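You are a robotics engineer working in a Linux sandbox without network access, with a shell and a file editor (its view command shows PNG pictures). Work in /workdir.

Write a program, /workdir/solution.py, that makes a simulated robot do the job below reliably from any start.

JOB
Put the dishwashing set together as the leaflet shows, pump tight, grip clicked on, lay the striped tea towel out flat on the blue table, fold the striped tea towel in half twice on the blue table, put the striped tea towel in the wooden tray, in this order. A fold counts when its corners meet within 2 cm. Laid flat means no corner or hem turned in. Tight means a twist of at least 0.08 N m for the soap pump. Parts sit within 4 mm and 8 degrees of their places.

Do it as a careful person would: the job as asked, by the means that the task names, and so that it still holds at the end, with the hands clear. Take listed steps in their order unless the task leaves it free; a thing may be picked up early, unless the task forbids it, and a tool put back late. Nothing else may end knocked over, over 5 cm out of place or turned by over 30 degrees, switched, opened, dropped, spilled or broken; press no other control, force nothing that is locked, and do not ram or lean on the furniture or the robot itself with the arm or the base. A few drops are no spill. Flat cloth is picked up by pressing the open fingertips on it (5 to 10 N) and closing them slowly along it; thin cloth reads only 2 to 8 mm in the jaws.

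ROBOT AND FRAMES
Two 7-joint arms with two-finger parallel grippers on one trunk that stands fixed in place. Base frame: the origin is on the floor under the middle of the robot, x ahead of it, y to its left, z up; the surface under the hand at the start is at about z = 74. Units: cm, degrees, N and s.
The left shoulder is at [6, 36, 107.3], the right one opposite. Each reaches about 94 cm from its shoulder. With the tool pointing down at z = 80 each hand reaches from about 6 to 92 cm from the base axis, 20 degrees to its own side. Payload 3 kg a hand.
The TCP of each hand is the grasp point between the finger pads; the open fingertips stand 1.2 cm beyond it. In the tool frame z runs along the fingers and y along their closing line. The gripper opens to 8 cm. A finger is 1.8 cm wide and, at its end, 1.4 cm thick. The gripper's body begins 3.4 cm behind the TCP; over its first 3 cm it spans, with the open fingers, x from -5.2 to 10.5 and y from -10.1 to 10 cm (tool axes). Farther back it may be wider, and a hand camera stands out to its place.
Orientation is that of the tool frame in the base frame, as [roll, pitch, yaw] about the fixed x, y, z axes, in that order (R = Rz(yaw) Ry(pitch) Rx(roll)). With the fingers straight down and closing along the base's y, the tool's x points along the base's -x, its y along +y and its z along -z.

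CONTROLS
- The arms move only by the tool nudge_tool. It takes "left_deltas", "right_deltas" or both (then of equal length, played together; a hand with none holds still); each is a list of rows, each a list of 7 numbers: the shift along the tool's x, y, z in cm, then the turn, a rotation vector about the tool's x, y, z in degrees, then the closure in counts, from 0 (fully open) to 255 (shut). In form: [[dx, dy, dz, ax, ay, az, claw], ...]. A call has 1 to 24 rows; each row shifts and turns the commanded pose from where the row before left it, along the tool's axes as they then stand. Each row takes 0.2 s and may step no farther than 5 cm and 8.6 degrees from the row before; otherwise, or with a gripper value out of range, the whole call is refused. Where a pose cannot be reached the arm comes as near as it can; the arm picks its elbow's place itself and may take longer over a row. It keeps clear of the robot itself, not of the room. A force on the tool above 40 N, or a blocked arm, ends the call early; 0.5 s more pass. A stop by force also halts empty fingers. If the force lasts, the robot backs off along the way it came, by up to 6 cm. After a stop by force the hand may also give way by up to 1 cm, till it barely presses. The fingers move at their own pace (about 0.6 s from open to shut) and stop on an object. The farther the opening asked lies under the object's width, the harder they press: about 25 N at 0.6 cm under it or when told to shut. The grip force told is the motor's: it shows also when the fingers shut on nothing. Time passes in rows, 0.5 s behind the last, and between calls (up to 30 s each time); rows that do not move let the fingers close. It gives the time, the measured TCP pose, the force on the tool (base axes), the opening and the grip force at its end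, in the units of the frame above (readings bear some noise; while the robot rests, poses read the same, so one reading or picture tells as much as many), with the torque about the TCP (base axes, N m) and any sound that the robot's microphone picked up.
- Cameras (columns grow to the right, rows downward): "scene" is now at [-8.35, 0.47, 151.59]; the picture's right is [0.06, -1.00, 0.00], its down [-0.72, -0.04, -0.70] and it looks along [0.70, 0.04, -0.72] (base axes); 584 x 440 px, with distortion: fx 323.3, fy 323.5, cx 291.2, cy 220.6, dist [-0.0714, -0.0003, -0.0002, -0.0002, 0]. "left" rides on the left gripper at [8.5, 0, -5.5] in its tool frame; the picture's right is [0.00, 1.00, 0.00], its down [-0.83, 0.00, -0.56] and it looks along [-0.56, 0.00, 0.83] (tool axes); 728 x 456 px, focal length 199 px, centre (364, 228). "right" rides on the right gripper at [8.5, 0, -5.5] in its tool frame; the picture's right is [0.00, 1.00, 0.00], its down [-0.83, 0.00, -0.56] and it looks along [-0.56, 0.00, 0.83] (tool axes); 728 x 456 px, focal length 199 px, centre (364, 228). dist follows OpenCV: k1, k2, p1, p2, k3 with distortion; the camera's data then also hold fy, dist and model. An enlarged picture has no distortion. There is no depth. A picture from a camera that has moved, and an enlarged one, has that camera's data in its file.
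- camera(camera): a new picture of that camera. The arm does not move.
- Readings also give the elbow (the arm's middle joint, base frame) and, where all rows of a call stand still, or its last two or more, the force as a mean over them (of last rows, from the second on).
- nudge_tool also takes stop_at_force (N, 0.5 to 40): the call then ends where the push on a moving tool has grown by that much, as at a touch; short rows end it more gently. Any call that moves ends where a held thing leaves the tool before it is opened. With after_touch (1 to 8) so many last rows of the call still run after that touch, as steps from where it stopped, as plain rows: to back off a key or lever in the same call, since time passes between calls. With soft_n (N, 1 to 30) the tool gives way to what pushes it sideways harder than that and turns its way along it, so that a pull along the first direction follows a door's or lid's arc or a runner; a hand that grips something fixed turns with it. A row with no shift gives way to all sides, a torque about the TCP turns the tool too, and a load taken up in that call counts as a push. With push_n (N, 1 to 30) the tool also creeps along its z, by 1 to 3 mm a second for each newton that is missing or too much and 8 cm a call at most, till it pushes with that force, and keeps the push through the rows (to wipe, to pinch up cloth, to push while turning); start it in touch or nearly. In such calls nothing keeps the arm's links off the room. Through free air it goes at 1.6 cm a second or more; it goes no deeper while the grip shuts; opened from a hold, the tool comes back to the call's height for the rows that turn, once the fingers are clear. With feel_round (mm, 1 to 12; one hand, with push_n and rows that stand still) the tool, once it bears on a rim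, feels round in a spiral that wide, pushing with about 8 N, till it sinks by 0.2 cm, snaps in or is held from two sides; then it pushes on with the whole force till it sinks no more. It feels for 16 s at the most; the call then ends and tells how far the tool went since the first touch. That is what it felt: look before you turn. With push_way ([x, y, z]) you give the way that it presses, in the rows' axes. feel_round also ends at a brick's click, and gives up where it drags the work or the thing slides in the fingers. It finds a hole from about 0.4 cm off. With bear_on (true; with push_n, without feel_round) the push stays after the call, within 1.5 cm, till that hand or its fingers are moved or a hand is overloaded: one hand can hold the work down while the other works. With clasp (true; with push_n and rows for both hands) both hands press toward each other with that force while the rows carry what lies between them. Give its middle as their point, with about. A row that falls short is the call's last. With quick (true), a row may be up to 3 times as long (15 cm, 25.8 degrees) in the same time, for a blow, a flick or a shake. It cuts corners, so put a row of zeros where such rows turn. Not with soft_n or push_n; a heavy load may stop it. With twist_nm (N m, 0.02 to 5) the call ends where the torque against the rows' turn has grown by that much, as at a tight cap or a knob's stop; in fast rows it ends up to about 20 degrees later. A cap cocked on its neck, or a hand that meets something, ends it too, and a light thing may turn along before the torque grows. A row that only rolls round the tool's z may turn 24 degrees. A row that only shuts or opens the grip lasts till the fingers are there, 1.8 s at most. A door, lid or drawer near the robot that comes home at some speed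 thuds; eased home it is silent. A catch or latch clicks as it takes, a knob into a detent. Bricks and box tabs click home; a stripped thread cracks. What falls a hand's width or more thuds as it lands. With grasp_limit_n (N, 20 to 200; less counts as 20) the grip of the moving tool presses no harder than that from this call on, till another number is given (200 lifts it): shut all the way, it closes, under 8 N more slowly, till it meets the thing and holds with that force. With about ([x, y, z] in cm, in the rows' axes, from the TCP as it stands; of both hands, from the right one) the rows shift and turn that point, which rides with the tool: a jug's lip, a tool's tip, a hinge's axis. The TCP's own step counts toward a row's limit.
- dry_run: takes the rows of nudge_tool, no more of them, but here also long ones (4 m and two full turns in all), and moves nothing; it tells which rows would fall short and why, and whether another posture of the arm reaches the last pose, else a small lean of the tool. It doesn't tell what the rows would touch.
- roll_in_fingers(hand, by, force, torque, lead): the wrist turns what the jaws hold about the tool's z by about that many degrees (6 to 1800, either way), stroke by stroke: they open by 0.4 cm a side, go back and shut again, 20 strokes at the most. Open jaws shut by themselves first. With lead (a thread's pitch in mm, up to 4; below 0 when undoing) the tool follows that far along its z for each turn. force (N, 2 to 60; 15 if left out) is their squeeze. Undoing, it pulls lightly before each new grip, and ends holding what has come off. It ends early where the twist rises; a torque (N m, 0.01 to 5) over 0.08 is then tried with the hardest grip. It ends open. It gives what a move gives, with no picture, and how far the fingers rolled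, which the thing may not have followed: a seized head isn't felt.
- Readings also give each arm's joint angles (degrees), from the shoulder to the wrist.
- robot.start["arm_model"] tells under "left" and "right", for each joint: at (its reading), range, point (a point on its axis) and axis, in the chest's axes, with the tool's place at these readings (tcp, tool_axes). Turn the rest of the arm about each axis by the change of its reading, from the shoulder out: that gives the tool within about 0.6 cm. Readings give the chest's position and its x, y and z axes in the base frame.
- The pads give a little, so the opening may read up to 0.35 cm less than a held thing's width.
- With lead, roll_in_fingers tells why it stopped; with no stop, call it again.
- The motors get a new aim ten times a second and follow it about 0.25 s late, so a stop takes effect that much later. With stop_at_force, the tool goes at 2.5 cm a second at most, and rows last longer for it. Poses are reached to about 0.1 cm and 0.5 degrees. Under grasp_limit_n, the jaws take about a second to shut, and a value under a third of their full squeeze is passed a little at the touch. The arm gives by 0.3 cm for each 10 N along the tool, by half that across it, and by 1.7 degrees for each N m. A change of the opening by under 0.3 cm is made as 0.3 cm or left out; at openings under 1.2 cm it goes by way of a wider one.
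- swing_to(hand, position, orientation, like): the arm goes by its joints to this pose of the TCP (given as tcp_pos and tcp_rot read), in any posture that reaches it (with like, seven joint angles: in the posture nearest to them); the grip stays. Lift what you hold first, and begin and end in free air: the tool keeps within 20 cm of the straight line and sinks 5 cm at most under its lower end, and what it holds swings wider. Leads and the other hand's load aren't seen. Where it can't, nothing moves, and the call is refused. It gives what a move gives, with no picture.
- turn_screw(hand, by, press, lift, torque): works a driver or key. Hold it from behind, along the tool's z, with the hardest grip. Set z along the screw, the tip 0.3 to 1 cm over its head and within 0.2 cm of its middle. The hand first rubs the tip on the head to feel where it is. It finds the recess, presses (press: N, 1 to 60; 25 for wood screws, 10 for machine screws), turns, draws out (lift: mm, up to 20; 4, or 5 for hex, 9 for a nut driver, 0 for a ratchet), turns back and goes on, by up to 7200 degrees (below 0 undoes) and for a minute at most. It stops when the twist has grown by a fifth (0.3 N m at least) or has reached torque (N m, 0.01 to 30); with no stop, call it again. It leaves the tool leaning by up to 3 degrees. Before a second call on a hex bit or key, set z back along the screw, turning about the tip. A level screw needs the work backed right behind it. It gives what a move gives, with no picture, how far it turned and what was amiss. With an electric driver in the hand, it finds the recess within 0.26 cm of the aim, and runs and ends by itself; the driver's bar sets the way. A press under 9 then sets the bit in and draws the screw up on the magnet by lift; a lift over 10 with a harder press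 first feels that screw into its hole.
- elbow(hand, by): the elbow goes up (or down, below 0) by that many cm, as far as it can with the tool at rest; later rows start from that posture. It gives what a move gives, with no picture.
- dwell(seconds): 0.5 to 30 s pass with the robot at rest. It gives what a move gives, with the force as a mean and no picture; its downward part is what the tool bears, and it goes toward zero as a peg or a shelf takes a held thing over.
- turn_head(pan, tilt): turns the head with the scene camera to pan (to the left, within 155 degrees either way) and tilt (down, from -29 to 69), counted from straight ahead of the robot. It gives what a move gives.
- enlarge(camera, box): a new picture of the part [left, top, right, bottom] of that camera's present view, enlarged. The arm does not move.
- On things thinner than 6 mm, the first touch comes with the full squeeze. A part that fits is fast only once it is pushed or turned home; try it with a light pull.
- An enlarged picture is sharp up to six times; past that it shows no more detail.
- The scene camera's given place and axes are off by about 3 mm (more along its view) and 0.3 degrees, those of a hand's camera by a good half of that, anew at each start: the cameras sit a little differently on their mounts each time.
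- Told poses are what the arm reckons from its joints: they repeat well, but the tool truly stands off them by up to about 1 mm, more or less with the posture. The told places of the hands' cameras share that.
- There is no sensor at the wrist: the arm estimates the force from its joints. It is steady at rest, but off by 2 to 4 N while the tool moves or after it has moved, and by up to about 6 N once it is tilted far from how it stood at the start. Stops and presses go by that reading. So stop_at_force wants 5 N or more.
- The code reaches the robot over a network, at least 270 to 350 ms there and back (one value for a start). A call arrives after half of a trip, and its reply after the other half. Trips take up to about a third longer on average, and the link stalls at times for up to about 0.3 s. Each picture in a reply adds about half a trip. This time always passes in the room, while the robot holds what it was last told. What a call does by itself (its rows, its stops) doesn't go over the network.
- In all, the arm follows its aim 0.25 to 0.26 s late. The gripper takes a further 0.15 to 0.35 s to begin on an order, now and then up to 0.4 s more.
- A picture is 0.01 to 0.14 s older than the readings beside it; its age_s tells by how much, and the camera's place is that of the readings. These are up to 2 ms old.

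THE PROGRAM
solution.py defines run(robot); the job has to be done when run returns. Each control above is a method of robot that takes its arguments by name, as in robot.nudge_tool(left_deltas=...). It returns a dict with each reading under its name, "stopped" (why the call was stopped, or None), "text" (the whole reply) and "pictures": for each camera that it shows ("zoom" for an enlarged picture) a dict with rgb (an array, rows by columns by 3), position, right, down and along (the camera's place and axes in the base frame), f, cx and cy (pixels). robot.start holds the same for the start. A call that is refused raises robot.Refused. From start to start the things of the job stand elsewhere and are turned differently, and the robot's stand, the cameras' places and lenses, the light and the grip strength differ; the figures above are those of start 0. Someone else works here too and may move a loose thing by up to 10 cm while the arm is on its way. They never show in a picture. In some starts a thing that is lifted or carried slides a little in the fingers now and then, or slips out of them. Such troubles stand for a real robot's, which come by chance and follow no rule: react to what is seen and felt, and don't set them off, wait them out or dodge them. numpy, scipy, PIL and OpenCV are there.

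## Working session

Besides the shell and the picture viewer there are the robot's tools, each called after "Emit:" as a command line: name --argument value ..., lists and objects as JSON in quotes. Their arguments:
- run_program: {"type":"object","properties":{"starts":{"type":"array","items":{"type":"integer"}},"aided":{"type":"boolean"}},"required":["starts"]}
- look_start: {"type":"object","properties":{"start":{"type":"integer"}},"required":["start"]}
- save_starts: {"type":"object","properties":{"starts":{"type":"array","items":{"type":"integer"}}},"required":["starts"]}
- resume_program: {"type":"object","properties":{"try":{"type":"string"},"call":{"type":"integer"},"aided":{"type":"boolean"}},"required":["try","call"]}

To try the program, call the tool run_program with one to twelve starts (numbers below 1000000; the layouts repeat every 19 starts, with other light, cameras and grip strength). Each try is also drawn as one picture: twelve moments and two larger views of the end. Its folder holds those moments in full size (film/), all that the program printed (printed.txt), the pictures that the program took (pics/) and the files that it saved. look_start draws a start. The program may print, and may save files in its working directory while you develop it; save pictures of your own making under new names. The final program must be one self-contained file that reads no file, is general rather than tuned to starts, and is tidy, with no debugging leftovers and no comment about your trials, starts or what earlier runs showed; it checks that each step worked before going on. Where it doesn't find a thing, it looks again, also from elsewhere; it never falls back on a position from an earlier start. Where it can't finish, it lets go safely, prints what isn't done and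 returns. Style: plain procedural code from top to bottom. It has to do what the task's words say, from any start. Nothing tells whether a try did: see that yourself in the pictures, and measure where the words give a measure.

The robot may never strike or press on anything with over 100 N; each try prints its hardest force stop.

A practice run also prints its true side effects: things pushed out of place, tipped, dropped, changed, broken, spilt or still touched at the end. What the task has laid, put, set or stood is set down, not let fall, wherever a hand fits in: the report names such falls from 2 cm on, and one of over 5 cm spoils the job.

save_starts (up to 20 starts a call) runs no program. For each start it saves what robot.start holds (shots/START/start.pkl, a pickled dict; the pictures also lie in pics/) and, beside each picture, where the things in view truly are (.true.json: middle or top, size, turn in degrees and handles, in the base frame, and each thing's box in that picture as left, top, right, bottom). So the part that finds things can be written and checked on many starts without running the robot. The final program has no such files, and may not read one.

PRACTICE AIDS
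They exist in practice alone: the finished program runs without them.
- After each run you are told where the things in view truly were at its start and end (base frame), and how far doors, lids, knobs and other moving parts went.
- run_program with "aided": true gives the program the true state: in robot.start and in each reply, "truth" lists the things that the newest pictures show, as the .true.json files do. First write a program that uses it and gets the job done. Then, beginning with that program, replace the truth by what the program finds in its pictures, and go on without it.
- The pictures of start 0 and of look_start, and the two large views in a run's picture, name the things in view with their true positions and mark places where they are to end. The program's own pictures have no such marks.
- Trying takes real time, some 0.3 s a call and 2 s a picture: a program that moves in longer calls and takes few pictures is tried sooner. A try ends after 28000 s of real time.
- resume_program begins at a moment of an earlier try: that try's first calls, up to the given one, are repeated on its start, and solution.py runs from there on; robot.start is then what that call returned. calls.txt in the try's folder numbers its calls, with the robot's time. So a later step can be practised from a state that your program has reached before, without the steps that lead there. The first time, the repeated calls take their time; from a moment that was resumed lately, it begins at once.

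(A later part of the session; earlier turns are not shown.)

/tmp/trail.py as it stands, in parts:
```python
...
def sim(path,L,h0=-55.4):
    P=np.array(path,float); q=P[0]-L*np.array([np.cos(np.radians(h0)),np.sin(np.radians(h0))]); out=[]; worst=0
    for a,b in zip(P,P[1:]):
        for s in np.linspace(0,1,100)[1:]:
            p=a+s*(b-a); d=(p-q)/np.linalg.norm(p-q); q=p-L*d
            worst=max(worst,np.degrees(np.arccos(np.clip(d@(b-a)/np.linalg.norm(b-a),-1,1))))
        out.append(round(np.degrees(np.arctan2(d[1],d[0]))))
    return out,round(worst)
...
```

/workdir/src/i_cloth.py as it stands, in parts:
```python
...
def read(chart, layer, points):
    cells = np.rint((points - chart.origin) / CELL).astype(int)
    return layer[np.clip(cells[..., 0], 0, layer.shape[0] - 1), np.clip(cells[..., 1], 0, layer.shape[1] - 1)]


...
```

```bash
cd /workdir && cat src/g_take.py src/h_set.py
```

```text
# ---------------------------------------------------------------- taking and carrying parts (left hand)

ANY_YAW = range(0, 360, 10)
STAND_OFF = 7.0

# A way to hold a part: the heights of the grasp point in its frame, its width there, the tool's yaws and tilts in
# its frame, how far it gives in the fingers, and the grasp point's x.
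Hold = namedtuple("Hold", "part heights width yaws tilts gives x", defaults=[0.5, 0.0])
SLIGHT, SLANTED, SIDEWAYS = (0, 15, -15, 30, -30), (-36, -42, -50, -58), (90, -90, 75, -75, 105, -105, 120, -120)
STANDING_HOLDS = {hold.part: hold for hold in [
    Hold("insert", (3.7, 4.6), 0.3, (0, 180), SLIGHT, 0.2),
    Hold("pink pad", (4.0, 4.6, 5.2), 6.4, (90, 270), SLIGHT, 4.0),
    Hold("blue pad", (4.0, 4.6, 5.2), 6.4, (90, 270), SLIGHT, 4.0),
    Hold("bottle", (7.3,), 4.8, ANY_YAW, SLIGHT),
    Hold("pump", (1.95,), 3.6, ANY_YAW, (0,)),
    Hold("cup", (3.1,), 5.2, ANY_YAW, (0, 12, -12)),
    Hold("cake", (1.95,), 4.2, ANY_YAW, (0, 12, -12)),
    Hold("brush head", (3.3,), 4.0, ANY_YAW, (0, 15, -15)),
    Hold("brush grip", (2.9,), 3.6, ANY_YAW, (0, 15, -15))]}
LYING_HOLDS = {hold.part: hold for hold in [
    Hold("insert", (3.8,), 6.0, (90, 270), (-15, -27, 15, 27)),
    Hold("pink pad", (4.0,), 6.4, (90, 270), SLANTED, 4.0),
    Hold("blue pad", (4.0,), 6.4, (90, 270), SLANTED, 4.0),
    Hold("bottle", (6.3,), 4.8, ANY_YAW, SLANTED),
    Hold("pump", (1.1,), 3.6, ANY_YAW, (-55, -62, -70, -78, 78, 70)),
    Hold("cup", (3.1,), 5.2, ANY_YAW, SLANTED),
    Hold("brush head", (3.1,), 4.0, ANY_YAW, SLANTED),
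    Hold("brush grip", (2.7,), 3.6, ANY_YAW, SLANTED)]}
PARTITION = Hold("organizer", (2.6,), 1.4, (90, 270), (0, 12, -12), 0.5, 2.1)

# Further ways to hold the parts, good enough for moving them to where there is more room.
SPARE_HOLDS = [*(hold._replace(tilts=SLIGHT + (45, -45)) for hold in STANDING_HOLDS.values() if hold.part != "pump"),
               *(hold._replace(tilts=SIDEWAYS) for hold in LYING_HOLDS.values()),
               Hold("pump", (-3.0, -4.5, -6.0), 0.46, ANY_YAW, SIDEWAYS + (135, -135), 0.3),
               *(Hold(pad, (4.3, 5.2), 2.5, (0, 180), SLIGHT, 2.0) for pad in ("pink pad", "blue pad"))]


def gape(hold, margin):
    return min(hold.width + 2 * margin, 8.0)


def own_points(names):
    return np.concatenate([np.zeros((0, 3))] + [apply(world["things"][name], MODELS[name]["points"]) for name in names])


def grasp_kinds(hold):
    """The tool's poses in the part's frame. Those of one kind differ only by a turn that leaves the part alike."""
    return [[pointing_down([hold.x, 0, height], yaw, tilt) for yaw in hold.yaws] for tilt in hold.tilts for height in hold.heights]


def spares_spout(hold, grasp):
    points = MODELS["pump"]["points"]
    return hold.part != "pump" or clearance(grasp, finger_boxes(hold.width, gape(hold, 0.8)), points[points[:, 2] > 3]) > 0.25


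def roomy(poses, hold, margin, touched):
    """The tool poses that leave room round the hand, best first, each (merit, pose). The fingers may meet the touched things."""
    fingers = finger_boxes(hold.width, gape(hold, margin))
    points, own, rated = obstacles(hold.part, *touched), own_points(touched), []
    for pose in poses:
        twist = abs(wrist_turn("left", pose))
        stretch = min(arm_stretch("left", pose), arm_stretch("left", pose @ shift(z=-STAND_OFF)))
        if twist < 140 and stretch > 22.5 and pose[2, 2] < -0.15:
            room = room_at(pose, fingers, points, own)
            if room > 0.25:
                rated.append((min(room, 1.3) - twist / 400 - 2 * abs(pose[2, 1]) - pose[2, 2] / 2 - max(27 - stretch, 0) / 6, pose))
    return sorted(rated, key=lambda option: -option[0])


def ways_to_take(hold, grasps, frame):
    return roomy([frame @ grasp for grasp in grasps if spares_spout(hold, grasp)], hold, 0.8, [])


def first_in_reach(rated):
    """The best of the rated poses that the arm can get to, or None."""
    for _, pose in rated[:8]:
        above = pose @ shift(z=-STAND_OFF)
        if trial_shortfall([{"left": stop} for stop in (raised(above, max(tool("left")[2, 3] - above[2, 3], 0)), above, pose)]) < 1:
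            return pose
    return None


def plan_carry(hold, frame, seat, under):
    """The tool poses for taking the part at the frame and for putting it on the seat, or None."""
    options = []
    for rank, grasps in enumerate(grasp_kinds(hold)):
        takes = ways_to_take(hold, grasps, frame)
        puts = takes and roomy([seat @ grasp for grasp in grasps], hold, 0.4, under)
        if puts:
            options.append((takes[0][0] + puts[0][0] - 0.1 * rank, takes, puts))
            if options[-1][0] > 2.8:
                break
    for merit, takes, puts in sorted(options, key=lambda option: -option[0]):
        take, put = first_in_reach(takes), first_in_reach(puts)
        if take is not None and put is not None:
            note("plan", hold.part, merit, take, put)
            return take, put
    return None


def still_there(name):
    """Looks at a thing from where the left hand is, and notes its place exactly if it is about where it was."""
    view = look("left", middle_of(name), radius_of(name) + 1.5)
    frame = world["things"][name]
    score, frame = judge([view], name, frame, resting_ways(name, frame), bodies(name), (1.0, 0.5, 0.2, 0.1))
    note("recheck", name, score, frame)
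    if score > CONFIRMED:
        set_place(name, frame)
    return score > CONFIRMED


def approach(hold, take):
    """Brings the open hand before the part. Gives the pose for taking it, as seen from there."""
    grasp = inverse(world["things"][hold.part]) @ take
    state["hold"], state["claw"]["left"] = hold, claw_for(gape(hold, 0.8))
    for _ in range(3):
        travel("left", take @ shift(z=-STAND_OFF))
        if not still_there(hold.part):
            break
        planned, take = take, world["things"][hold.part] @ grasp
        if np.linalg.norm(planned[:3, 3] - take[:3, 3]) < 0.6:
            return take
        if not roomy([take], hold, 0.8, []):
            break
    raise Setback(f"the {hold.part} is not where it was")


def holds_something(hand):
    return opening(hand) > 0.1 and state["reading"][hand + "_gripper_force"] > 4


def holds_part():
    return holds_something("left") and -state["hold"].gives < opening("left") - state["hold"].width < 0.3


def grip_part(hold, take):
    """Goes in from the stand-off and shuts the fingers. Notes the part's frame in the tool's."""
    move("left", take @ shift(z=-STAND_OFF + 1))
    move("left", take, step=0.5, stop_at_force=10)
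    if np.linalg.norm(tool("left")[:3, 3] - take[:3, 3]) > 0.45:
        move("left", tool("left") @ shift(z=-STAND_OFF))
        raise Setback(f"the hand did not get to the {hold.part}")
    frame = world["things"][hold.part]
    held = inverse(tool("left")) @ frame
    state.update(taken_at=take, held=shift(y=-apply(held @ inverse(frame), take[:3, 3])[1]) @ held)
    if hold.gives > 1:
        set_fingers("left", max(hold.width - hold.gives, 0), grasp_limit_n=20)
        command("dwell", seconds=2)
    else:
        set_fingers("left", 0, grasp_limit_n=40)
    note("grip", hold.part)
    if not holds_part():
        let_go(0.8)
        raise Setback(f"the fingers did not get hold of the {hold.part}")


def allow_for_slide():
    """Looks whether the held part has slid down in the fingers."""
    name, frame = state["hold"].part, tool("left") @ state["held"]
    view = look("left", middle_of(name, frame), radius_of(name) + 2)
    matches = [judge([view], name, raised(frame, -slide), [[0, 0, 0.2, 0, 0, 0]], [], (0.5, 0.2)) for slide in np.arange(0, 2.1, 0.4)]
    score, seen = max(matches, key=lambda match: match[0])
    note("held", name, matches[0][0], score, seen[2, 3] - frame[2, 3])
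    if score > max(matches[0][0] + 0.1, FOUND):
        state["held"] = inverse(tool("left")) @ seen


def let_go(margin=0.4):
    start = tool("left")
    world["things"][state["hold"].part] = start @ state["held"]
    set_fingers("left", gape(state["hold"], margin))
    move("left", start @ shift(z=-2), step=1.0)
    move("left", start @ shift(z=-STAND_OFF))


def load():
    """The box round the held part, with some room below for a slide."""
    points = apply(state["held"], MODELS[state["hold"].part]["points"])
    points = np.concatenate([points, points - 0.6 * tool("left")[2, :3]])
    return [(points.min(0), points.max(0))]


def carry(goal):
    """Lifts the held part and takes it over everything to the tool pose."""
    name = state["hold"].part
    if move("left", raised(tool("left"), 1.5), step=0.75) or not holds_part():
        raise Setback(f"the {name} slipped in the fingers")
    travel("left", goal, load(), [name])
    if not holds_part():
        raise Setback(f"the {name} slipped in the fingers")


def put_down(pose, height):
    """Lowers the held part from that height over the tool pose till it bears on something, and lets go."""
    if np.linalg.norm(tool("left")[:2, 3] - pose[:2, 3]) > 1.5:
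        travel("left", raised(pose, height), [(low - height / 2, high + height / 2) for low, high in load()], [state["hold"].part])
    move("left", raised(pose, 0.1), step=0.4, stop_at_force=5)
    let_go(0.8)


def free_hand():
    """After a setback: puts back what the fingers still hold or have caught, and notes about where the part is."""
    if state["claw"]["left"] <= claw_for(gape(state["hold"], 0.3)):
        return
    command("dwell", seconds=1.5)
    name, place = state["hold"].part, state["taken_at"] @ state["held"]
    if holds_something("left"):
        put_down(state["taken_at"], 2 if holds_part() else 2 * radius_of(name))
    else:
        place[:2, 3] = tool("left")[:2, 3]
        set_fingers("left", gape(state["hold"], 0.8))
    world["things"][name] = place


def free_spots(name):
    """Places on the table within reach of the left hand, some way apart, the roomiest first."""
    (front, _), (_, left) = world["table"]
    grid = floor_grid((front + 7, front + 46), (left - 85, left - 8), 2.0).reshape(-1, 3)
    room = cKDTree(obstacles()[:, :2]).query(grid[:, :2])[0]
    reach = np.linalg.norm(grid[:, :2] - SHOULDERS["left"], axis=1)
    spots = []
    for index in np.argsort(np.maximum(np.abs(reach - 50) - 10, 0) / 3 - np.minimum(room, 14)):
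        if room[index] > radius_of(name) + 1 and reach[index] < 76 and all(np.linalg.norm(grid[index] - other) > 3.5 for other in spots):
            spots.append(grid[index])
    return spots[:16]


def carry_over(hold, take, put):
    """Takes a part from one place on the table to another, and sees how it has come to stand."""
    note("aside", hold.part, hold.width, fmt(pose_numbers("left", take), 0), fmt(pose_numbers("left", put), 0))
    grip_part(hold, approach(hold, take))
    carry(raised(put, 2.5))
    put_down(put, 2.5)
    look_for(hold.part)


def move_aside(name, suits):
    """Takes a part as it lies and lays it down where there is room, turned so that its new frame suits. Gives whether it could."""
    frame = world["things"][name]
    for hold in [hold for hold in SPARE_HOLDS if hold.part == name]:
        take = first_in_reach(ways_to_take(hold, sum(grasp_kinds(hold), []), frame))
        for place in [] if take is None else free_spots(name):
            for yaw in sorted(range(-180, 180, 30), key=abs):
                change = shift(*place[:2]) @ turn(z=yaw) @ shift(*-middle_of(name)[:2])
                puts = roomy([change @ take], hold, 0.8, [])
                if puts and suits(name, change @ frame) and first_in_reach(puts) is not None:
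                    carry_over(hold, take, change @ take)
                    return True
    return False


# ---------------------------------------------------------------- the dishwashing set

# Each part's seat in the organizer's frame; the height of the rim that it has to pass; how far over its seat it is
# let go, where the fingers do not fit in with it or it has yet to be screwed down; and the things under it.
Seat = namedtuple("Seat", "place rim over under")
SEATS = {
    "insert": Seat((SQUARE_WELL, 0, WELL_FLOOR), 3.0, 0.0, ["organizer"]),
    "pink pad": Seat((SQUARE_WELL, 1.7, WELL_FLOOR + 0.4), 5.6, 0.0, ["organizer", "insert"]),
    "blue pad": Seat((SQUARE_WELL, -1.7, WELL_FLOOR + 0.4), 6.4, 0.0, ["organizer", "insert"]),
    "bottle": Seat((BOTTLE_WELL, 0, WELL_FLOOR), 3.0, 0.0, ["organizer"]),
    "pump": Seat((BOTTLE_WELL, 0, WELL_FLOOR + 8.45), 18.2, 0.7, ["bottle"]),
    "cup": Seat((CUP_WELL, 0, WELL_FLOOR), 3.0, 0.25, ["organizer"]),
    "cake": Seat((CUP_WELL, 0, WELL_FLOOR + 0.4), 3.9, 1.8, ["organizer", "cup"]),
    "brush head": Seat((CUP_WELL, 0, WELL_FLOOR + 1.6), 3.9, 0.0, ["cup", "cake"]),
    "brush grip": Seat((CUP_WELL, 0, WELL_FLOOR + 5.2), 7.2, 0.0, ["brush head"]),
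}
TAKEN_BY = {"pump": "bottle", "cake": "cup", "brush head": "cup", "brush grip": "brush head"}
TRIES_ROUND_A_RIM = [radius * turn(z=angle)[:2, 0] for radius in (0.28, 0.55) for angle in (0, 180, 60, 240, 120, 300)]
THREAD_PITCH, THREAD_TURNS = 0.3, 2


def seat_of(name):
    """Where the part belongs: in line with the part that takes it, which has some play in the organizer."""
    seat = world["things"]["organizer"] @ shift(*SEATS[name].place)
    if name in TAKEN_BY:
        seat[:2, 3] = world["things"][TAKEN_BY[name]][:2, 3]
    return seat


def hold_for(name, frame):
    return STANDING_HOLDS[name] if frame[2, 2] > 0.75 else LYING_HOLDS[name]


def plan_seating(name, frame):
    return plan_carry(hold_for(name, frame), frame, raised(seat_of(name), SEATS[name].over), SEATS[name].under)


def over_seat(name, put):
    """The tool pose nearest to put in which the held part is in line with its seat, where it is let go."""
    seat = raised(seat_of(name), SEATS[name].over)
    yaw = heading((inverse(seat) @ put @ state["held"])[:2, 1]) - 90
    return seat @ turn(z=yaw if state["hold"].yaws is ANY_YAW else 180 * round(yaw / 180)) @ inverse(state["held"])


def organizer_stayed(name):
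    """Sees from over the seat whether the organizer, or the bottle in it, has stayed. If not, it is found anew."""
    target = "bottle" if name == "pump" else "organizer"
    frame = world["things"][target]
    view = look("left", middle_of(target), radius_of(target) + 1)
    others = bodies(target, name) + [(MODELS[name], tool("left") @ state["held"])]
    score, frame = judge([view], target, frame, resting_ways(target, frame), others, (0.6, 0.3, 0.1))
    note("target", target, score, frame)
    if score < CONFIRMED:
        look_for("organizer", load(), [name])
    elif score > 1.4 * FOUND:
        set_place(target, frame)
    return score >= CONFIRMED


def press_down(force, rows=3, **options):
    command("nudge_tool", left_deltas=[[0, 0, 0, 0, 0, 0, state["claw"]["left"]]] * rows, push_n=force,
            push_way=(-tool("left")[2, :3]).tolist(), **options)


def lower_on_seat(name, put):
    """Carries the held part over its seat and lowers it, trying again to the sides if it meets a rim. It is still held then."""
    seat = SEATS[name]
    depth = seat.rim - seat.place[2] - seat.over
    slack = np.clip(depth / 2, 0.4, 0.8)
    carry(raised(over_seat(name, put), depth + 3))
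    if not organizer_stayed(name):
        carry(raised(over_seat(name, put), depth + 3))
    if name != "pump":
        allow_for_slide()
    goal = over_seat(name, put)
    move("left", raised(goal, depth + 2.5))
    note("above", name)
    move("left", raised(goal, 0.05), step=0.3, stop_at_force=6)
    for x, y in [] if name == "brush grip" else TRIES_ROUND_A_RIM:
        height = tool("left")[2, 3] - goal[2, 3]
        if height < slack or not holds_part():
            break
        note("feel", name)
        move("left", raised(tool("left"), 0.7), shift(x, y, height + 0.7) @ goal)
        move("left", shift(x, y, 0.05) @ goal, step=0.3, stop_at_force=6)
    note("lowered", name, tool("left")[2, 3] - goal[2, 3])
    if not holds_part():
        raise Setback(f"the {name} slipped in the fingers")
    if not (click_on() if name == "brush grip" else tool("left")[2, 3] - goal[2, 3] < slack):
        move("left", raised(goal, depth + 3), step=1.0)
        raise Setback(f"the {name} did not go into its place")


def click_on():
    """Presses the held grip on to the brush head till it is heard to snap."""
    for options in (dict(force=15, rows=8), dict(force=22, feel_round=4), dict(force=30, rows=8)):
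        if "snap" not in state["heard"]:
            press_down(**options)
    return "snap" in state["heard"]


def seen_on_seat(name):
    """Looks down on the seat. Gives how well the part shows there, upright or leaning, and its frame."""
    seat = seat_of(name) @ turn(z=heading((inverse(seat_of(name)) @ world["things"][name])[:2, 1]) - 90)
    top = max(own_points(["organizer", *world["seated"]])[:, 2].max(), middle_of(name, seat)[2] + 3)
    travel("left", pointing_down([*seat[:2, 3], top + 5], pose_numbers("left", tool("left"))[3]) @ shift(x=-5))
    view = look("left", middle_of(name, seat), radius_of(name) + 2)
    others = bodies(name, "organizer", "cup")
    ways = resting_ways(name, seat) + [[0, 0, 0.2, 0, 0, 0]]
    upright = judge([view], name, seat, ways, others, (0.7, 0.4, 0.2, 0.1))
    ways += [[0, 0, 0.4, 0, 0, 0], [0, 0, 0, 6, 0, 0], [0, 0, 0, 0, 6, 0]]
    leaning = max((judge([view], name, raised(seat, 1) @ turn(x=x, y=y), ways, others, (1.5, 0.8, 0.4, 0.2))
                   for x, y in ((0, 0), (20, 0), (-20, 0), (0, 20), (0, -20))), key=lambda match: match[0])
    note("verify", name, *upright, upright[1][:3, 3] - seat[:3, 3], leaning[0], np.degrees(np.arccos(leaning[1][2, 2])))
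    return leaning if leaning[0] > upright[0] + 0.1 else upright


def half_turn_grasp(spout):
    """The pose, on the pump's collar and clear of the spout, from which the wrist can turn half round."""
    grasps = [pointing_down(world["things"]["pump"][:3, 3] + [0, 0, 1.95], spout + side + skew)
              for side in (0, 180) for skew in (0, -15, 15, -28, 28)]
    return min(grasps, key=lambda grasp: max(abs(wrist_turn("left", grasp) - 90), 40))


def roll(angle, step, **options):
    count = int(np.ceil(abs(angle) / step))
    return command("nudge_tool", left_deltas=[[0, 0, 0, 0, 0, angle / count, state["claw"]["left"]]] * count, **options)


def screw_pump():
    """Turns the pump down, pressing so that the bottle is held by its foot, and on till the spout points to the side."""
    pump = seen_on_seat("pump")[1]
    spout = heading(pump[:2, 1])
    world["things"]["pump"] = shift(*raised(seat_of("pump"), 0.6)[:3, 3]) @ turn(z=spout - 90)
    least = 360 * THREAD_TURNS + 120
    remaining, turned = least + (spout - least - heading(-seat_of("pump")[:2, 1]) - 8) % 360, 0
    state["claw"]["left"] = claw_for(5.6)
    travel("left", raised(half_turn_grasp(spout), 5.5))
    while turned < 360 * (THREAD_TURNS + 4):
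        grasp = half_turn_grasp(spout)
        move("left", raised(grasp, 5.5))
        if move("left", grasp, step=0.5, stop_at_force=10):
            raise Setback("the hand met the pump's spout")
        if not 3.2 < set_fingers("left", 0, grasp_limit_n=60) < 3.9:
            raise Setback("the fingers missed the pump's collar")
        stroke = min(remaining, 180)
        press_down(10)
        roll(stroke, 7.6, push_n=10 if turned + stroke < 360 * THREAD_TURNS - 90 else 20)
        remaining, turned, spout = remaining - stroke, turned + stroke, spout - stroke
        note("turned", turned, fmt(pose_numbers("left", tool("left"))), state["reading"]["left_ft_torque"])
        tight = remaining == 0 and twist_holds()
        remaining = remaining or 352
        grasp = tool("left")
        set_fingers("left", 5.6)
        move("left", raised(grasp, 5.5))
        down = THREAD_PITCH * max(THREAD_TURNS - turned / 360, 0)
        world["things"]["pump"] = shift(*raised(seat_of("pump"), down)[:3, 3]) @ turn(z=spout - 90)
        if tight:
            return
    raise Setback("the pump did not get tight")


def twist_holds():
    """Takes a fresh grip on the collar and tells whether the pump then stands a good twist."""
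    set_fingers("left", 4.4)
    set_fingers("left", 0)
    press_down(25)
    stopped = roll(16, 1.5, push_n=25, twist_nm=0.14)["stopped"]
    note("twist", stopped)
    return "torque" in (stopped or "")


def make_room(name, suits):
    """Moves the loose part that is nearest to the named one, or is that one, to a place that suits."""
    loose = [part for part in SEATS if part not in world["seated"]]
    if not any(move_aside(part, suits) for part in sorted(loose, key=lambda part: np.linalg.norm(middle_of(part) - middle_of(name)))):
        raise Setback(f"the hand has no room to take the {name} to its place")


def seat_part(name):
    """Takes one part to its place, makes it fast and checks it."""
    for _ in range(4):
        plan = plan_seating(name, world["things"][name])
        if plan:
            break
        make_room(name, lambda part, frame: plan_seating(name, frame) is not None if part == name
                  else np.linalg.norm(middle_of(part, frame) - middle_of(name)) > 16)
    else:
        raise Setback(f"the hand has no room to take the {name} to its place")
    hold = hold_for(name, world["things"][name])
    grip_part(hold, approach(hold, plan[0]))
    state["heard"] = ""
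    lower_on_seat(name, plan[1])
    let_go(0.8 if name == "pump" else 0.4)
    if name == "pump":
        screw_pump()
    score, frame = seen_on_seat(name)
    offset = inverse(seat_of(name)) @ frame
    if score < FOUND or np.abs(offset[:2, 3]).max() > 0.6 or offset[2, 3] > 0.8 or offset[2, 2] < 0.97:
        world["things"][name] = frame
        raise Setback(f"the {name} does not sit in its place")
    world["things"][name] = seat_of(name) @ shift(*np.clip(offset[:2, 3], -0.25, 0.25)) @ turn(z=heading(offset[:2, 1]) - 90)
    world["seated"].append(name)
    note("seated", name)


def leaves_room_for_towel(frame):
    return apply(frame, MODELS["organizer"]["points"])[:, 1].min() > spot(0, LEFT + 11)[1]


def organizer_places():
    """Frames for the organizer that leave room for the towel, the handiest first, each with the loose parts in its way."""
    (front, back), (_, left) = world["table"]
    points = MODELS["organizer"]["points"]
    points = points[points[:, 2] > 2.9][::3]
    trees = {name: cKDTree(own_points([name])[:, :2]) for name in ["stand", "leaflet", *SEATS]}
    rated = []
    for centre in floor_grid((front + 7, back - 7), (left - 24, left - 6), 1.5).reshape(-1, 3):
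        for yaw in range(-90, 91, 10):
            place = shift(*centre) @ turn(z=heading(world["things"]["organizer"][:2, 0]) + yaw)
            flat = apply(place, points)[:, :2]
            edge = min(flat[:, 0].min() - front, left - flat[:, 1].max())
            if edge < 2.5 or not leaves_room_for_towel(place):
                continue
            gaps = {name: tree.query(flat)[0].min() for name, tree in trees.items()}
            if min(gaps["stand"], gaps["leaflet"]) > 1.8:
                in_way = [name for name in SEATS if gaps[name] < (4.5 if name == "pump" else 1.5)]
                reach = np.abs(np.linalg.norm(flat - SHOULDERS["left"], axis=1) - 52).max()
                room = np.minimum([edge, *gaps.values()], 6).sum() / 2 + min(gaps["pump"], 9) / 3
                rated.append((room - 1.5 * len(in_way) - max(reach - 16, 0) - abs(yaw) / 45, place, in_way))
    return [option[1:] for option in sorted(rated, key=lambda option: -option[0])]


def could_be_filled(place):
    """Whether the hand would have room to put each part on its seat, were the organizer at this place."""
    things, enough = world["things"], True
    world["things"] = {"stand": things["stand"], "leaflet": things["leaflet"], "organizer": place}
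    for name, seat in SEATS.items():
        hold, frame = STANDING_HOLDS[name], raised(seat_of(name), seat.over)
        enough = enough and any(merit > 0.5 for grasps in grasp_kinds(hold)
                                for merit, _ in roomy([frame @ grasp for grasp in grasps], hold, 0.4, seat.under))
        world["things"][name] = seat_of(name) @ turn(z=180)
    world["things"] = things
    return enough


def out_of_organizers_way(part, frame):
    middle = middle_of(part, frame)
    return middle[1] < spot(0, LEFT + 2)[1] and np.linalg.norm(middle - middle_of("organizer")) > 17


def shift_organizer():
    """Carries the empty organizer, by its partition, to the end of the table. Loose parts in its way are moved first."""
    for _ in range(8):
        if leaves_room_for_towel(shift(y=2) @ world["things"]["organizer"]):
            return
        takes, stuck = ways_to_take(PARTITION, sum(grasp_kinds(PARTITION), []), world["things"]["organizer"]), set()
        for place, in_way in organizer_places():
            change = place @ inverse(world["things"]["organizer"])
            options = [option for option in takes if stuck.isdisjoint(in_way) and roomy([change @ option[1]], PARTITION, 0.8, in_way)]
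            take = first_in_reach(options) if options and could_be_filled(place) else None
            if take is None or first_in_reach([(0, change @ take)]) is None:
                continue
            if not in_way:
                carry_over(PARTITION, take, change @ take)
                break
            if move_aside(in_way[0], out_of_organizers_way):
                break
            stuck.add(in_way[0])
        else:
            make_room("organizer", out_of_organizers_way)
    raise Setback("there is no room for the organizer beside the towel's place")


def persist(step, hold):
    """Does a step with the held kind of part, and after a setback finds that part again and starts over."""
    for _ in range(7):
        state["hold"] = hold
        try:
            return step()
        except Setback as setback:
            note("SETBACK", setback)
            free_hand()
            if not still_there(state["hold"].part):
                look_for(state["hold"].part)
    raise Setback(f"the {hold.part} could not be put in its place")


def assemble():
    persist(shift_organizer, PARTITION)
    for name in SEATS:
        persist(lambda: seat_part(name), STANDING_HOLDS[name])
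```

```bash
cd /workdir && cat /tmp/trail.py; grep -h -A12 -E "^ *[0-9.]+ oblong" runs/041_start18/log.txt | tail -16 | cut -c1-200; grep -h -A14 -E "^ *[0-9.]+ oblong" runs/050_start18/log.txt | tail -16 | cut -c1-200; cat dev/mock.py | head -60; cat mk.sh
```

```text
import numpy as np
def sim(path,L,h0=-55.4):
    P=np.array(path,float); q=P[0]-L*np.array([np.cos(np.radians(h0)),np.sin(np.radians(h0))]); out=[]; worst=0
    for a,b in zip(P,P[1:]):
        for s in np.linspace(0,1,100)[1:]:
            p=a+s*(b-a); d=(p-q)/np.linalg.norm(p-q); q=p-L*d
            worst=max(worst,np.degrees(np.arccos(np.clip(d@(b-a)/np.linalg.norm(b-a),-1,1))))
        out.append(round(np.degrees(np.arctan2(d[1],d[0]))))
    return out,round(worst)
for path in ([(17.6,12.4),(32,2),(34,-8),(27,-14),(11.4,-16.1)],[(17.6,12.4),(30,3),(31,-5),(25,-12),(11.4,-16.1)],[(17.6,12.4),(36,3),(37,-4),(30,-11),(11.4,-16.1)],
             [(28,12.4),(34,3),(33,-5),(26,-12),(11.4,-16.1)],[(28,12.4),(34,2),(33,-7),(26,-14),(11.4,-16.1)]):
    print(path,[sim(path,L) for L in (11,14,17)])
 908.5   at 20 [35.8 -0.8 95.3] [1.1 -1.1 1.5] [35.3 0.2 94.6] [39.6 -4.7 67.8] [38.7 0.2 70.0] [35.5 -0.4 96.2] open 0.12 top 97.7
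 911.0   at 12 [49.9 -0.7 87.3] [0.2 -1.1 0.5] [49.3 0.3 86.6] [38.8 -6.5 66.2] [39.1 -1.8 67.2] [49.6 -0.3 88.2] open 0.23 top 89.7
--
 937.9 oblong [45.1 0.1 48.0 -25.1 64.4 -23.2 61.6 2.0] [25.3 16.6]
 945.2 [62.4 -21.6 75.3 141.5 0.0 -0.0]
 954.6 touch stopped in row 11 (right hand) r z75.22 F[1.2 0.1 -2.4] w7.98 [48.1 -3.2 75.2] [45.6 -2.8 74.1] [48.1 0.4 74.1] [47.7 -2.8 75.5] open 0.26 top 78.9
 955.7 eased r z75.23 F[1.2 0.0 -2.3] w7.98 [48.1 -3.2 75.2] [45.6 -2.8 74.1] [48.1 0.4 74.1] [47.7 -2.8 75.5] open 0.26 top 78.9
 961.0 shut 0.22 [48.2 -3.1 75.2] [45.7 -2.7 74.1] [48.2 0.4 74.1] [47.7 -2.7 75.6] open 0.25 top 78.9
 962.9   at 22 9 heading -54 MAXD 4.05 [49.2 -4.5 75.2] [46.7 -4.0 74.1] [49.3 -0.9 74.1] [48.6 -4.1 75.6] open 0.25 top 80.1
 965.5   at 32 2 heading -50 MAXD 4.08 [58.4 -13.2 75.2] [55.8 -12.9 74.1] [58.2 -9.6 74.1] [57.8 -12.8 75.6] open 0.24 top 82.1
 968.6   at 34 -8 heading -66 MAXD 4.00 [64.9 -19.6 75.2] [62.8 -18.5 74.1] [66.0 -16.1 74.1] [64.6 -19.1 75.5] open 0.24 top 82.6
 971.4   at 27 -14 heading -93 MAXD 4.56 [67.1 -23.2 74.4] [66.7 -21.5 74.1] [70.9 -20.7 74.1] [67.2 -22.0 74.7] open 0.24 top 82.8
 974.1   at 19 -15 heading -116 MAXD 4.63 [67.9 -26.3 74.9] [67.8 -24.5 74.1] [72.3 -25.1 74.1] [68.0 -25.1 75.0] open 0.24 top 82.0
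 976.1   at 11.4 -16.1 heading -136 MAXD 4.95 [66.6 -31.1 77.0] [67.1 -29.7 76.5] [71.4 -31.6 75.9] [67.4 -30.6 77.6] open 0.24 top 80.7
 982.3 MAXD 4.97 [66.6 -31.1 77.0] [67.1 -29.8 76.5] [71.4 -31.6 75.8] [67.4 -30.6 77.5] open 0.25 top 80.2
 985.1 chart #2 area 0.25 [66.6 -31.1 77.0] [67.1 -29.8 76.5] [71.4 -31.6 75.8] [67.4 -30.6 77.5] open 0.25 top 80.2
 933.7 released ('left', 'right') {'wipe': array([4.5, 0. ])} [41.9 -17.5 75.0] [42.1 -14.4 74.1] [50.7 -1.4 74.1] [50.4 -1.5 74.2] open 0.32 top 77.3
--
 942.0 oblong [40.8 -1.8 42.2 -27.2 67.6 -25.8 66.1 -0.4] [25.4 25.4]
 951.3 [65.6 -24.0 75.3 138.2 0.0 -0.0]
 961.9 touch stopped in row 10 (right hand) r z75.23 F[-0.2 -0.4 -0.4] w7.95 [41.9 -17.5 75.0] [42.1 -14.4 74.1] [50.7 -1.4 74.1] [50.4 -1.5 74.2] open 0.32 top 77.3
 963.0 eased r z75.24 F[0.1 0.4 0.2] w7.95 [41.9 -17.5 75.0] [42.1 -14.4 74.1] [50.7 -1.4 74.1] [50.4 -1.5 74.2] open 0.32 top 77.3
 968.4 shut 0.25 [41.7 -17.4 75.0] [42.1 -14.4 74.1] [51.1 -1.3 74.1] [50.9 -1.4 74.2] open 0.31 top 77.6
 970.4   at 24 6 heading -45 MAXD 18.61 [41.7 -16.7 75.0] [42.4 -13.7 74.1] [53.2 -2.1 74.1] [52.9 -2.2 74.2] open 0.31 top 79.6
 972.7   at 32 0 heading -44 MAXD 18.61 [49.8 -23.2 75.0] [50.5 -20.2 74.1] [61.3 -8.6 74.1] [61.0 -8.6 74.2] open 0.3 top 80.9
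 975.7   at 35 -11 heading -66 MAXD 18.41 [57.3 -26.1 74.3] [59.1 -23.6 74.1] [73.3 -17.0 74.1] [73.1 -17.0 74.2] open 0.3 top 81.4
 979.5   at 28 -19 heading -95 MAXD 17.00 [60.8 -27.5 76.7] [63.7 -27.1 74.1] [77.6 -27.1 74.1] [77.3 -27.1 74.2] open 0.3 top 81.3
 982.4   at 19 -20 heading -125 MAXD 17.25 [63.8 -29.2 79.2] [66.8 -28.7 76.1] [78.9 -35.8 74.1] [78.7 -35.6 74.2] open 0.3 top 80.5
 984.5   at 11.4 -16.5 heading -153 MAXD 16.23 [67.0 -30.2 78.4] [69.4 -30.9 76.6] [76.4 -43.4 77.5] [76.5 -43.3 77.7] open 0.31 top 79.2
 990.4 MAXD 15.76 [67.0 -30.4 78.5] [69.4 -30.9 76.6] [75.9 -43.4 78.0] [75.9 -43.3 78.2] open 0.31 top 78.5
 993.2 chart #2 area 0.33 [67.0 -30.4 78.5] [69.4 -30.9 76.6] [75.9 -43.4 78.0] [75.9 -43.3 78.2] open 0.31 top 78.5
 993.2 [{'name': 'striped tea towel', 'centre': [62.9, -42.5, 75.6], 'corners': [[70.5, -57.0, 76.2], [75.9, -43.3, 78.2], [53.7, -34.7, 76.1], [51.1, -48.1, 76.5]], 'top_z': 78.5, 'own_corners': [[67
# kinematic mock: python dev/mock.py LAYOUT
import sys,pickle,numpy as np,os
sys.path.insert(0,'/workdir')
from tools import truth
os.chdir('/tmp'); g={}; exec(compile(open('/workdir/solution.py').read(),'solution.py','exec'),g)
R=g['Rotation']; s=int(sys.argv[1]); st=pickle.load(open(f'/workdir/shots/{s}/start.pkl','rb'))
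class Robot:
    Refused=ValueError
    def __init__(s): st['truth']=[t for t in truth(int(sys.argv[1])) if 'towel' not in t['name']]; s.start=st; s.r=dict(st); s.r['text']=''; s.r['stopped']=None
    def nudge_tool(s,left_deltas=None,right_deltas=None,**k):
        r=dict(s.r)
        for h,rows in(('left',left_deltas),('right',right_deltas)):
            if not rows: continue
            assert len(rows)<=24
            F=g['shift'](*r[h+'_tcp_pos']); F[:3,:3]=R.from_euler('xyz',r[h+'_tcp_rot'],degrees=True).as_matrix()
            for w in rows:
                assert np.linalg.norm(w[:3])<=5.001 and (np.linalg.norm(w[3:6])<=8.6 or abs(w[3])+abs(w[4])==0),w
                F=F@g['shift'](*w[:3])@g['turn'](*w[3:6])
                a,t=g['arm_stretch'](h,F),g['wrist_turn'](h,F)
                if not 20.5<a<71 or abs(t)>150: print('  out',h,F[:3,3].round(),'stretch %.0f twist %.0f'%(a,t))
                if 'stop_at_force' in k and left_deltas and right_deltas and np.linalg.norm(w[:3])>0 and w is rows[len(rows)//3]: break
            r[h+'_tcp_pos']=F[:3,3].tolist(); r[h+'_tcp_rot']=R.from_matrix(F[:3,:3]).as_euler('xyz',degrees=True).tolist()
            r[h+'_grip_width']=max(8*(1-w[6]/255),.3); r[h+'_gripper_force']=20*(w[6]==255)
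        r['t']+=.2*len(left_deltas or right_deltas)+.8; s.r=r; return r
    def dwell(s,**k): return s.r
    def dry_run(s,**k): return ''
    def camera(s,camera): return s.r
    def enlarge(s,camera,box): return dict(pictures={'zoom':st['pictures']['right']})
def chart_of(view,height=0):
    (f,b),(r,l)=g['world']['table']; G=g['floor_grid']((f,b),(r,l),.2)[...,:2]-g['spot'](2.5,2.5)[:2]
    c=(G>0).all(-1)&(G<[31,45]).all(-1); return g['Chart'](np.array([f,r]),c,c&(G[...,0]%3.875<1.55))
g['chart_of']=chart_of
g['say']=lambda *a:0
g['drawchart']=lambda *a:0
g['run'](Robot())
#!/bin/bash
# usage: ./mk.sh abcde [extra files]
cd /workdir; p=$1; shift
cat $(ls src/[$p]_*.py) "$@" > solution.py && python -m py_compile solution.py && wc -l solution.py
```

```bash
cd /workdir && cat > /tmp/trail2.py <<'EOF'
exec(open('/tmp/trail.py').read().split('for path')[0])
for tail in ([(34,2),(36,-7),(30,-13),(21,-14.5),(12,-16.5)],[(34,1),(36,-8),(30,-14),(21,-15),(12,-16.5)],[(34,1),(36,-9),(31,-15),(21,-16),(12,-16.5)],[(33,1),(35,-9),(29,-16),(20,-17),(12,-16.5)],[(35,1),(38,-8),(33,-14),(22,-15),(12,-16.5)]):
    print(tail)
    for w0,h0 in((10,-55),(10,-68),(22,-55),(22,-68)):
        print('  ',w0,h0,[sim([(25,w0)]+tail,L,h0) for L in (14,16.5,19)])
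EOF
python /tmp/trail2.py
```

```text
[(34, 2), (36, -7), (30, -13), (21, -14.5), (12, -16.5)]
   10 -55 [([-47, -62, -91, -123, -144], 79), ([-48, -60, -86, -115, -136], 84), ([-49, -60, -82, -109, -129], 88)]
   10 -68 [([-53, -65, -93, -125, -145], 77), ([-55, -64, -89, -118, -138], 81), ([-56, -64, -86, -112, -131], 84)]
   22 -55 [([-63, -70, -97, -128, -146], 73), ([-63, -69, -93, -121, -140], 78), ([-62, -68, -89, -115, -133], 81)]
   22 -68 [([-66, -72, -98, -128, -147], 72), ([-66, -71, -94, -122, -140], 76), ([-66, -71, -91, -116, -135], 79)]
[(34, 1), (36, -8), (30, -14), (21, -15), (12, -16.5)]
   10 -55 [([-49, -63, -91, -124, -145], 82), ([-50, -61, -87, -116, -138], 87), ([-50, -60, -83, -109, -130], 90)]
   10 -68 [([-54, -65, -93, -126, -146], 80), ([-56, -65, -89, -119, -139], 84), ([-57, -65, -86, -112, -133], 87)]
   22 -55 [([-64, -71, -97, -129, -148], 76), ([-64, -70, -93, -121, -141], 80), ([-63, -69, -90, -115, -135], 84)]
   22 -68 [([-67, -72, -98, -129, -148], 75), ([-67, -72, -94, -122, -142], 79), ([-67, -71, -91, -117, -136], 82)]
[(34, 1), (36, -9), (31, -15), (21, -16), (12, -16.5)]
   10 -55 [([-49, -64, -89, -126, -149], 85), ([-50, -63, -85, -118, -140], 89), ([-50, -62, -82, -111, -133], 92)]
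   10 -68 [([-54, -67, -91, -127, -150], 83), ([-56, -66, -88, -120, -142], 86), ([-57, -66, -85, -114, -135], 89)]
   22 -55 [([-64, -72, -95, -130, -151], 79), ([-64, -71, -91, -122, -144], 83), ([-63, -70, -88, -116, -137], 86)]
   22 -68 [([-67, -73, -95, -131, -151], 78), ([-67, -72, -92, -124, -144], 82), ([-67, -72, -90, -118, -138], 84)]
[(33, 1), (35, -9), (29, -16), (20, -17), (12, -16.5)]
   10 -55 [([-51, -65, -94, -126, -149], 80), ([-52, -64, -89, -118, -141], 84), ([-52, -63, -86, -112, -133], 88)]
   10 -68 [([-57, -68, -96, -128, -150], 78), ([-58, -67, -92, -120, -142], 82), ([-59, -67, -89, -114, -135], 85)]
   22 -55 [([-66, -73, -99, -130, -152], 75), ([-65, -72, -95, -123, -144], 79), ([-65, -71, -91, -117, -137], 82)]
   22 -68 [([-69, -74, -99, -130, -152], 74), ([-69, -73, -96, -124, -145], 77), ([-69, -73, -93, -118, -138], 80)]
[(35, 1), (38, -8), (33, -14), (22, -15), (12, -16.5)]
   10 -55 [([-47, -59, -85, -126, -149], 89), ([-48, -58, -81, -118, -141], 93), ([-48, -57, -78, -110, -133], 96)]
   10 -68 [([-52, -62, -87, -128, -149], 87), ([-54, -61, -84, -120, -142], 91), ([-55, -61, -81, -113, -135], 93)]
   22 -55 [([-63, -67, -91, -131, -151], 83), ([-62, -66, -88, -123, -144], 87), ([-62, -66, -85, -116, -137], 90)]
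   22 -68 [([-65, -68, -92, -131, -151], 82), ([-65, -68, -89, -124, -145], 85), ([-66, -68, -86, -118, -138], 88)]
```

```bash
cd /workdir && grep -v -E "find|recheck|chart" runs/019_start14/log.txt | head -20 | cut -c1-220; cat /tmp/lay.py /tmp/t21.py; cat src/c_fit.py | head -60
```

```text
  35.2 calibrate [0.01 0.03 0.27] [0.002]
  35.2 aside organizer 1.4 [56 27 77 0 12 -0] [75 56 77 90 12 -0]
  76.6 grip organizer 1.34 38.2 q [9 31 1 125 3 36 7]
  82.8    ! nudge_tool stopped in row 19 (left hand): the force on the tool passed its limit at 40 N (the readings are from after the stop); the commande []
  82.8 SETBACK the left hand was stopped on its way: stopped in row 19 (left hand): the force on the tool passed its limit at 40 N (the readings are from after the stop); the commanded pose is now the measured one
  96.3 aside organizer 1.4 [56 27 77 0 12 -0] [75 56 77 90 12 -0]
 111.9 grip organizer 1.34 38.1 q [8 31 1 125 2 36 8]
 118.0    ! nudge_tool stopped in row 19 (left hand): the force on the tool passed its limit at 40 N (the readings are from after the stop); the commande []
 118.0 SETBACK the left hand was stopped on its way: stopped in row 19 (left hand): the force on the tool passed its limit at 40 N (the readings are from after the stop); the commanded pose is now the measured one
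 131.2 aside organizer 1.4 [56 27 77 1 12 -0] [75 56 77 91 12 -0]
 146.6 grip organizer 1.34 38.8 q [8 31 2 125 1 36 8]
 149.7    ! nudge_tool stopped in row 3 (left hand): the held thing left the tool; the commanded pose is now the measured one []
 149.7 SETBACK the left hand was stopped on its way: stopped in row 3 (left hand): the held thing left the tool; the commanded pose is now the measured one
 153.7 aside organizer 1.4 [56 26 77 -180 -0 0] [75 54 77 -90 -0 -0]
 174.7 SETBACK the hand did not get to the organizer
 174.7 aside organizer 1.4 [56 26 77 -180 -0 0] [75 54 77 -90 -0 -0]
 189.0 SETBACK the hand did not get to the organizer
 189.0 aside organizer 1.4 [56 26 77 -180 -0 0] [75 54 77 -90 -0 -0]
 204.9 SETBACK the hand did not get to the organizer
 204.9 aside organizer 1.4 [56 25 77 -180 -0 0] [75 54 77 -90 -0 -0]
import sys; sys.path.insert(0,'/workdir')
from vt import *
g=lib(*'abcdefghijkl')
exec(open('/workdir/dev/aid.py').read().replace("open('log.txt','w')","open('/tmp/log.txt','w')"),g); globals().update(g)
g['within_reach']=lambda h,goals: np.linalg.norm(apply(goals[-1],[0,0,-20])-[6,36,107.3])<79
g['tool']=lambda h: pointing_down([40,40,100])
out=[]
g['note']=lambda k,*a: out.append((k,a))
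def setup(s):
    tt=tools.truth(s); W=world['things']; W.clear(); pads=[]; world['seated'].clear()
    for t in tt:
        if t['name'] in NAMES and 'pump' != NAMES[t['name']]: W[NAMES[t['name']]]=shift(*t['centre'][:2],74)@turn(z=t['yaw'])
        if t['name']=='scouring pad': pads.append(shift(*t['centre'][:2],74)@turn(z=t['yaw']))
        if t['name']=='leaflet': W['leaflet']=shift(*t['centre'][:2],74)@turn(z=t['yaw']+90)@shift(x=-9.65)
        if t['name']=='blue table': x,y=t['top'][:2]; world['table']=(x-30,x+30),(y-60,y+60)
        if 'tray' in t['name']: W['tray']=shift(*(t.get('centre') or t['top'])[:2],74); world['tray rim']=W['tray'][1,3]+11
        if t['name']=='striped tea towel':
            c=np.array(t['corners'])[:,:2]; m=c.mean(0)
            world['towel']=np.array([[*(m+(a+(b-a)*s-m)*k),74+h] for a,b in zip(c,np.roll(c,1,0)) for s in np.linspace(0,1,12) for k,h in ((1,1),(1,3),(.7,5),(.3,7))])
        if t['name']=='soap pump':
            F=turn(z=t['yaw']+{14:29,15:-38,17:-14}.get(s,-44))@RESTS['pump'][s==14][0] if t['tilt'] else turn(z=t['yaw']+180)
            W['pump']=shift(*(np.array(t['centre'])+([-.4,1.78,-.27] if s==14 else [0,0,.08])-F[:3,:3]@[0,.9,-1]))@F
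    W['pink pad'],W['blue pad']=pads
    return W
def diagram(s,extra=None,k=3):
    (f,b),(r,l)=world['table']; im=np.full((62*k+14,122*k,3),255,np.uint8)
    px=lambda p:(int((l+1-p[1])*k),int((b+1-p[0])*k))
    cv2.rectangle(im,px((f,r)),px((b,l)),(255,200,150),-1)
    cv2.rectangle(im,px(spot(2,LEFT)),px(spot(2+WIDTH,LEFT-LENGTH)),(0,200,255),1)
    for p in world['towel']: cv2.circle(im,px(p),1,(0,200,255),-1)
    for n,F in world['things'].items():
        col={'organizer':(0,0,255),'stand':(0,90,140),'leaflet':(255,255,255),'tray':(0,90,140)}.get(n,(60,60,60))
        cv2.fillConvexPoly(im,cv2.convexHull(np.array([px(p) for p in apply(F,MODELS[n]['points'])])),col)
    if extra is not None: cv2.polylines(im,[cv2.convexHull(np.array([px(p) for p in apply(extra,MODELS['organizer']['points'])]))],True,(0,140,0),2); cv2.circle(im,px(apply(extra,[6.4,0,0])),4,(0,140,0),-1)
    cv2.putText(im,'%d f%d sh'%(s,f),(2,62*k+11),0,.4,(0,0,0)); cv2.circle(im,(px((0,36))[0],62*k+6),4,(255,0,0),-1)
    return im
exec(open('/tmp/lay.py').read())
ims=[]
g['approach']=lambda h,t:t
def gp(h,t): state['hold']=h; state['held']=inverse(t)@world['things'][h.part]
g['grip_part']=gp; g['carry']=lambda p:0; g['look_for']=lambda n:0
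def pd(p,h): world['things'][state['hold'].part]=p@state['held']
g['put_down']=pd
for s in map(int,sys.argv[1:]):
    W=setup(s); out.clear(); t0=time.time(); old=W['organizer']
    if 'leaflet' not in W: W['leaflet']=shift(*spot(39,55)[:2],74)
    try: shift_organizer()
    except Setback as e: print('STUCK',e)
    line=f'{s}: '+' '.join(o[1][0] for o in out)+' |'; ims.append(diagram(s,old))
    for n in SEATS:
        for k in range(4):
            out.clear(); p=plan_seating(n,W[n])
            if p: line+=' %s %.1f'%(n.split()[-1][:4],out[-1][1][1]); break
            try: make_room(n,lambda part, frame: plan_seating(n, frame) is not None if part == n else np.linalg.norm(middle_of(part, frame) - middle_of(n)) > 16); line+=' <%s>'%out[-1][1][0]
            except Setback: line+=f' [{n} STUCK]'
        else: line+=f' [{n} NEVER]'
        W[n]=seat_of(n)@turn(z=180); world['seated'].append(n)
    print(line,round(time.time()-t0),flush=True)
    cv2.imwrite('/tmp/lay%02d.png'%s,ims[-1])
# ---------------------------------------------------------------- fitting shapes to pictures

def project(view, points):
    offset = np.asarray(points, float) - view["position"]
    depth = np.maximum(offset @ view["along"], 0.1)
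    return np.stack([view["cx"] + view["f"] * (offset @ view["right"]) / depth,
                     view["cy"] + view["f"] * (offset @ view["down"]) / depth], -1)


def inside(view, pixels, margin=2):
    height, width = view["rgb"].shape[:2]
    return ((pixels >= margin) & (pixels < [width - margin, height - margin])).all(-1)


def sample(image, pixels, border=cv2.BORDER_REPLICATE):
    """The image at a 2-d array of pixel places."""
    return cv2.remap(image, (pixels - 0.5).astype(np.float32), None, cv2.INTER_LINEAR, borderMode=border)


def shades(rgb):
    """Logarithmic brightness, red against green, and blue against both."""
    red, green, blue = np.moveaxis(np.log(cv2.GaussianBlur(rgb.astype(np.float32), (0, 0), 1.0) + 12), -1, 0)
    return np.dstack([(red + green + blue) / 3, red - green, blue - (red + green) / 2])


def unhidden(view, points, bodies):
    """Which of the points the camera sees past the bodies, each (model, frame)."""
    steps = np.r_[0.25:3:0.15, 3:15:0.4]
    rays = points[:, None] + unit(view["position"] - points)[:, None] * steps[:, None]
    seen = inside(view, project(view, points))
    for shape, frame in bodies:
        local = apply(inverse(frame), rays)
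        near = ((local > shape["points"].min(0) - 0.1) & (local < shape["points"].max(0) + 0.1)).all(-1)
        hit = np.zeros(near.shape, bool)
        hit[near] = distance(shape["solids"], local[near]) < -0.03
        seen &= ~hit.any(1)
    return seen


def outline(view, shape, frame, others=()):
    """Points on the edges that a thing shows to the camera, and the edges' directions."""
    eye = apply(inverse(frame), view["position"])
    starts = list(shape["lines"])
    ends = [np.roll(line, -1, 0) for line in shape["lines"]]
    for body in shape["solids"]:
        rings, normals = body["rings"], body["normals"]
        front = ((eye - body["middles"]) * normals).sum(-1) > 0
        sharp = (normals[1:] * normals[:-1]).sum(-1) < 0.5
        around = (front[1:] != front[:-1]) | (sharp & front[1:])
        upward = front != np.roll(front, 1, 1)
        starts += [rings[1:-1][around], rings[:-1][upward]]
        ends += [np.roll(rings, -1, 1)[1:-1][around], rings[1:][upward]]
    spacing = np.ptp(shape["points"], axis=0).max() / 35
    points, ways = along_segments(np.concatenate(starts), np.concatenate(ends), spacing)
    points, ways = apply(frame, points), ways @ frame[:3, :3].T
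    seen = unhidden(view, points, [(shape, frame), *others])
    return points[seen], ways[seen]


def edge_profiles(view, points, ways, reach):
```

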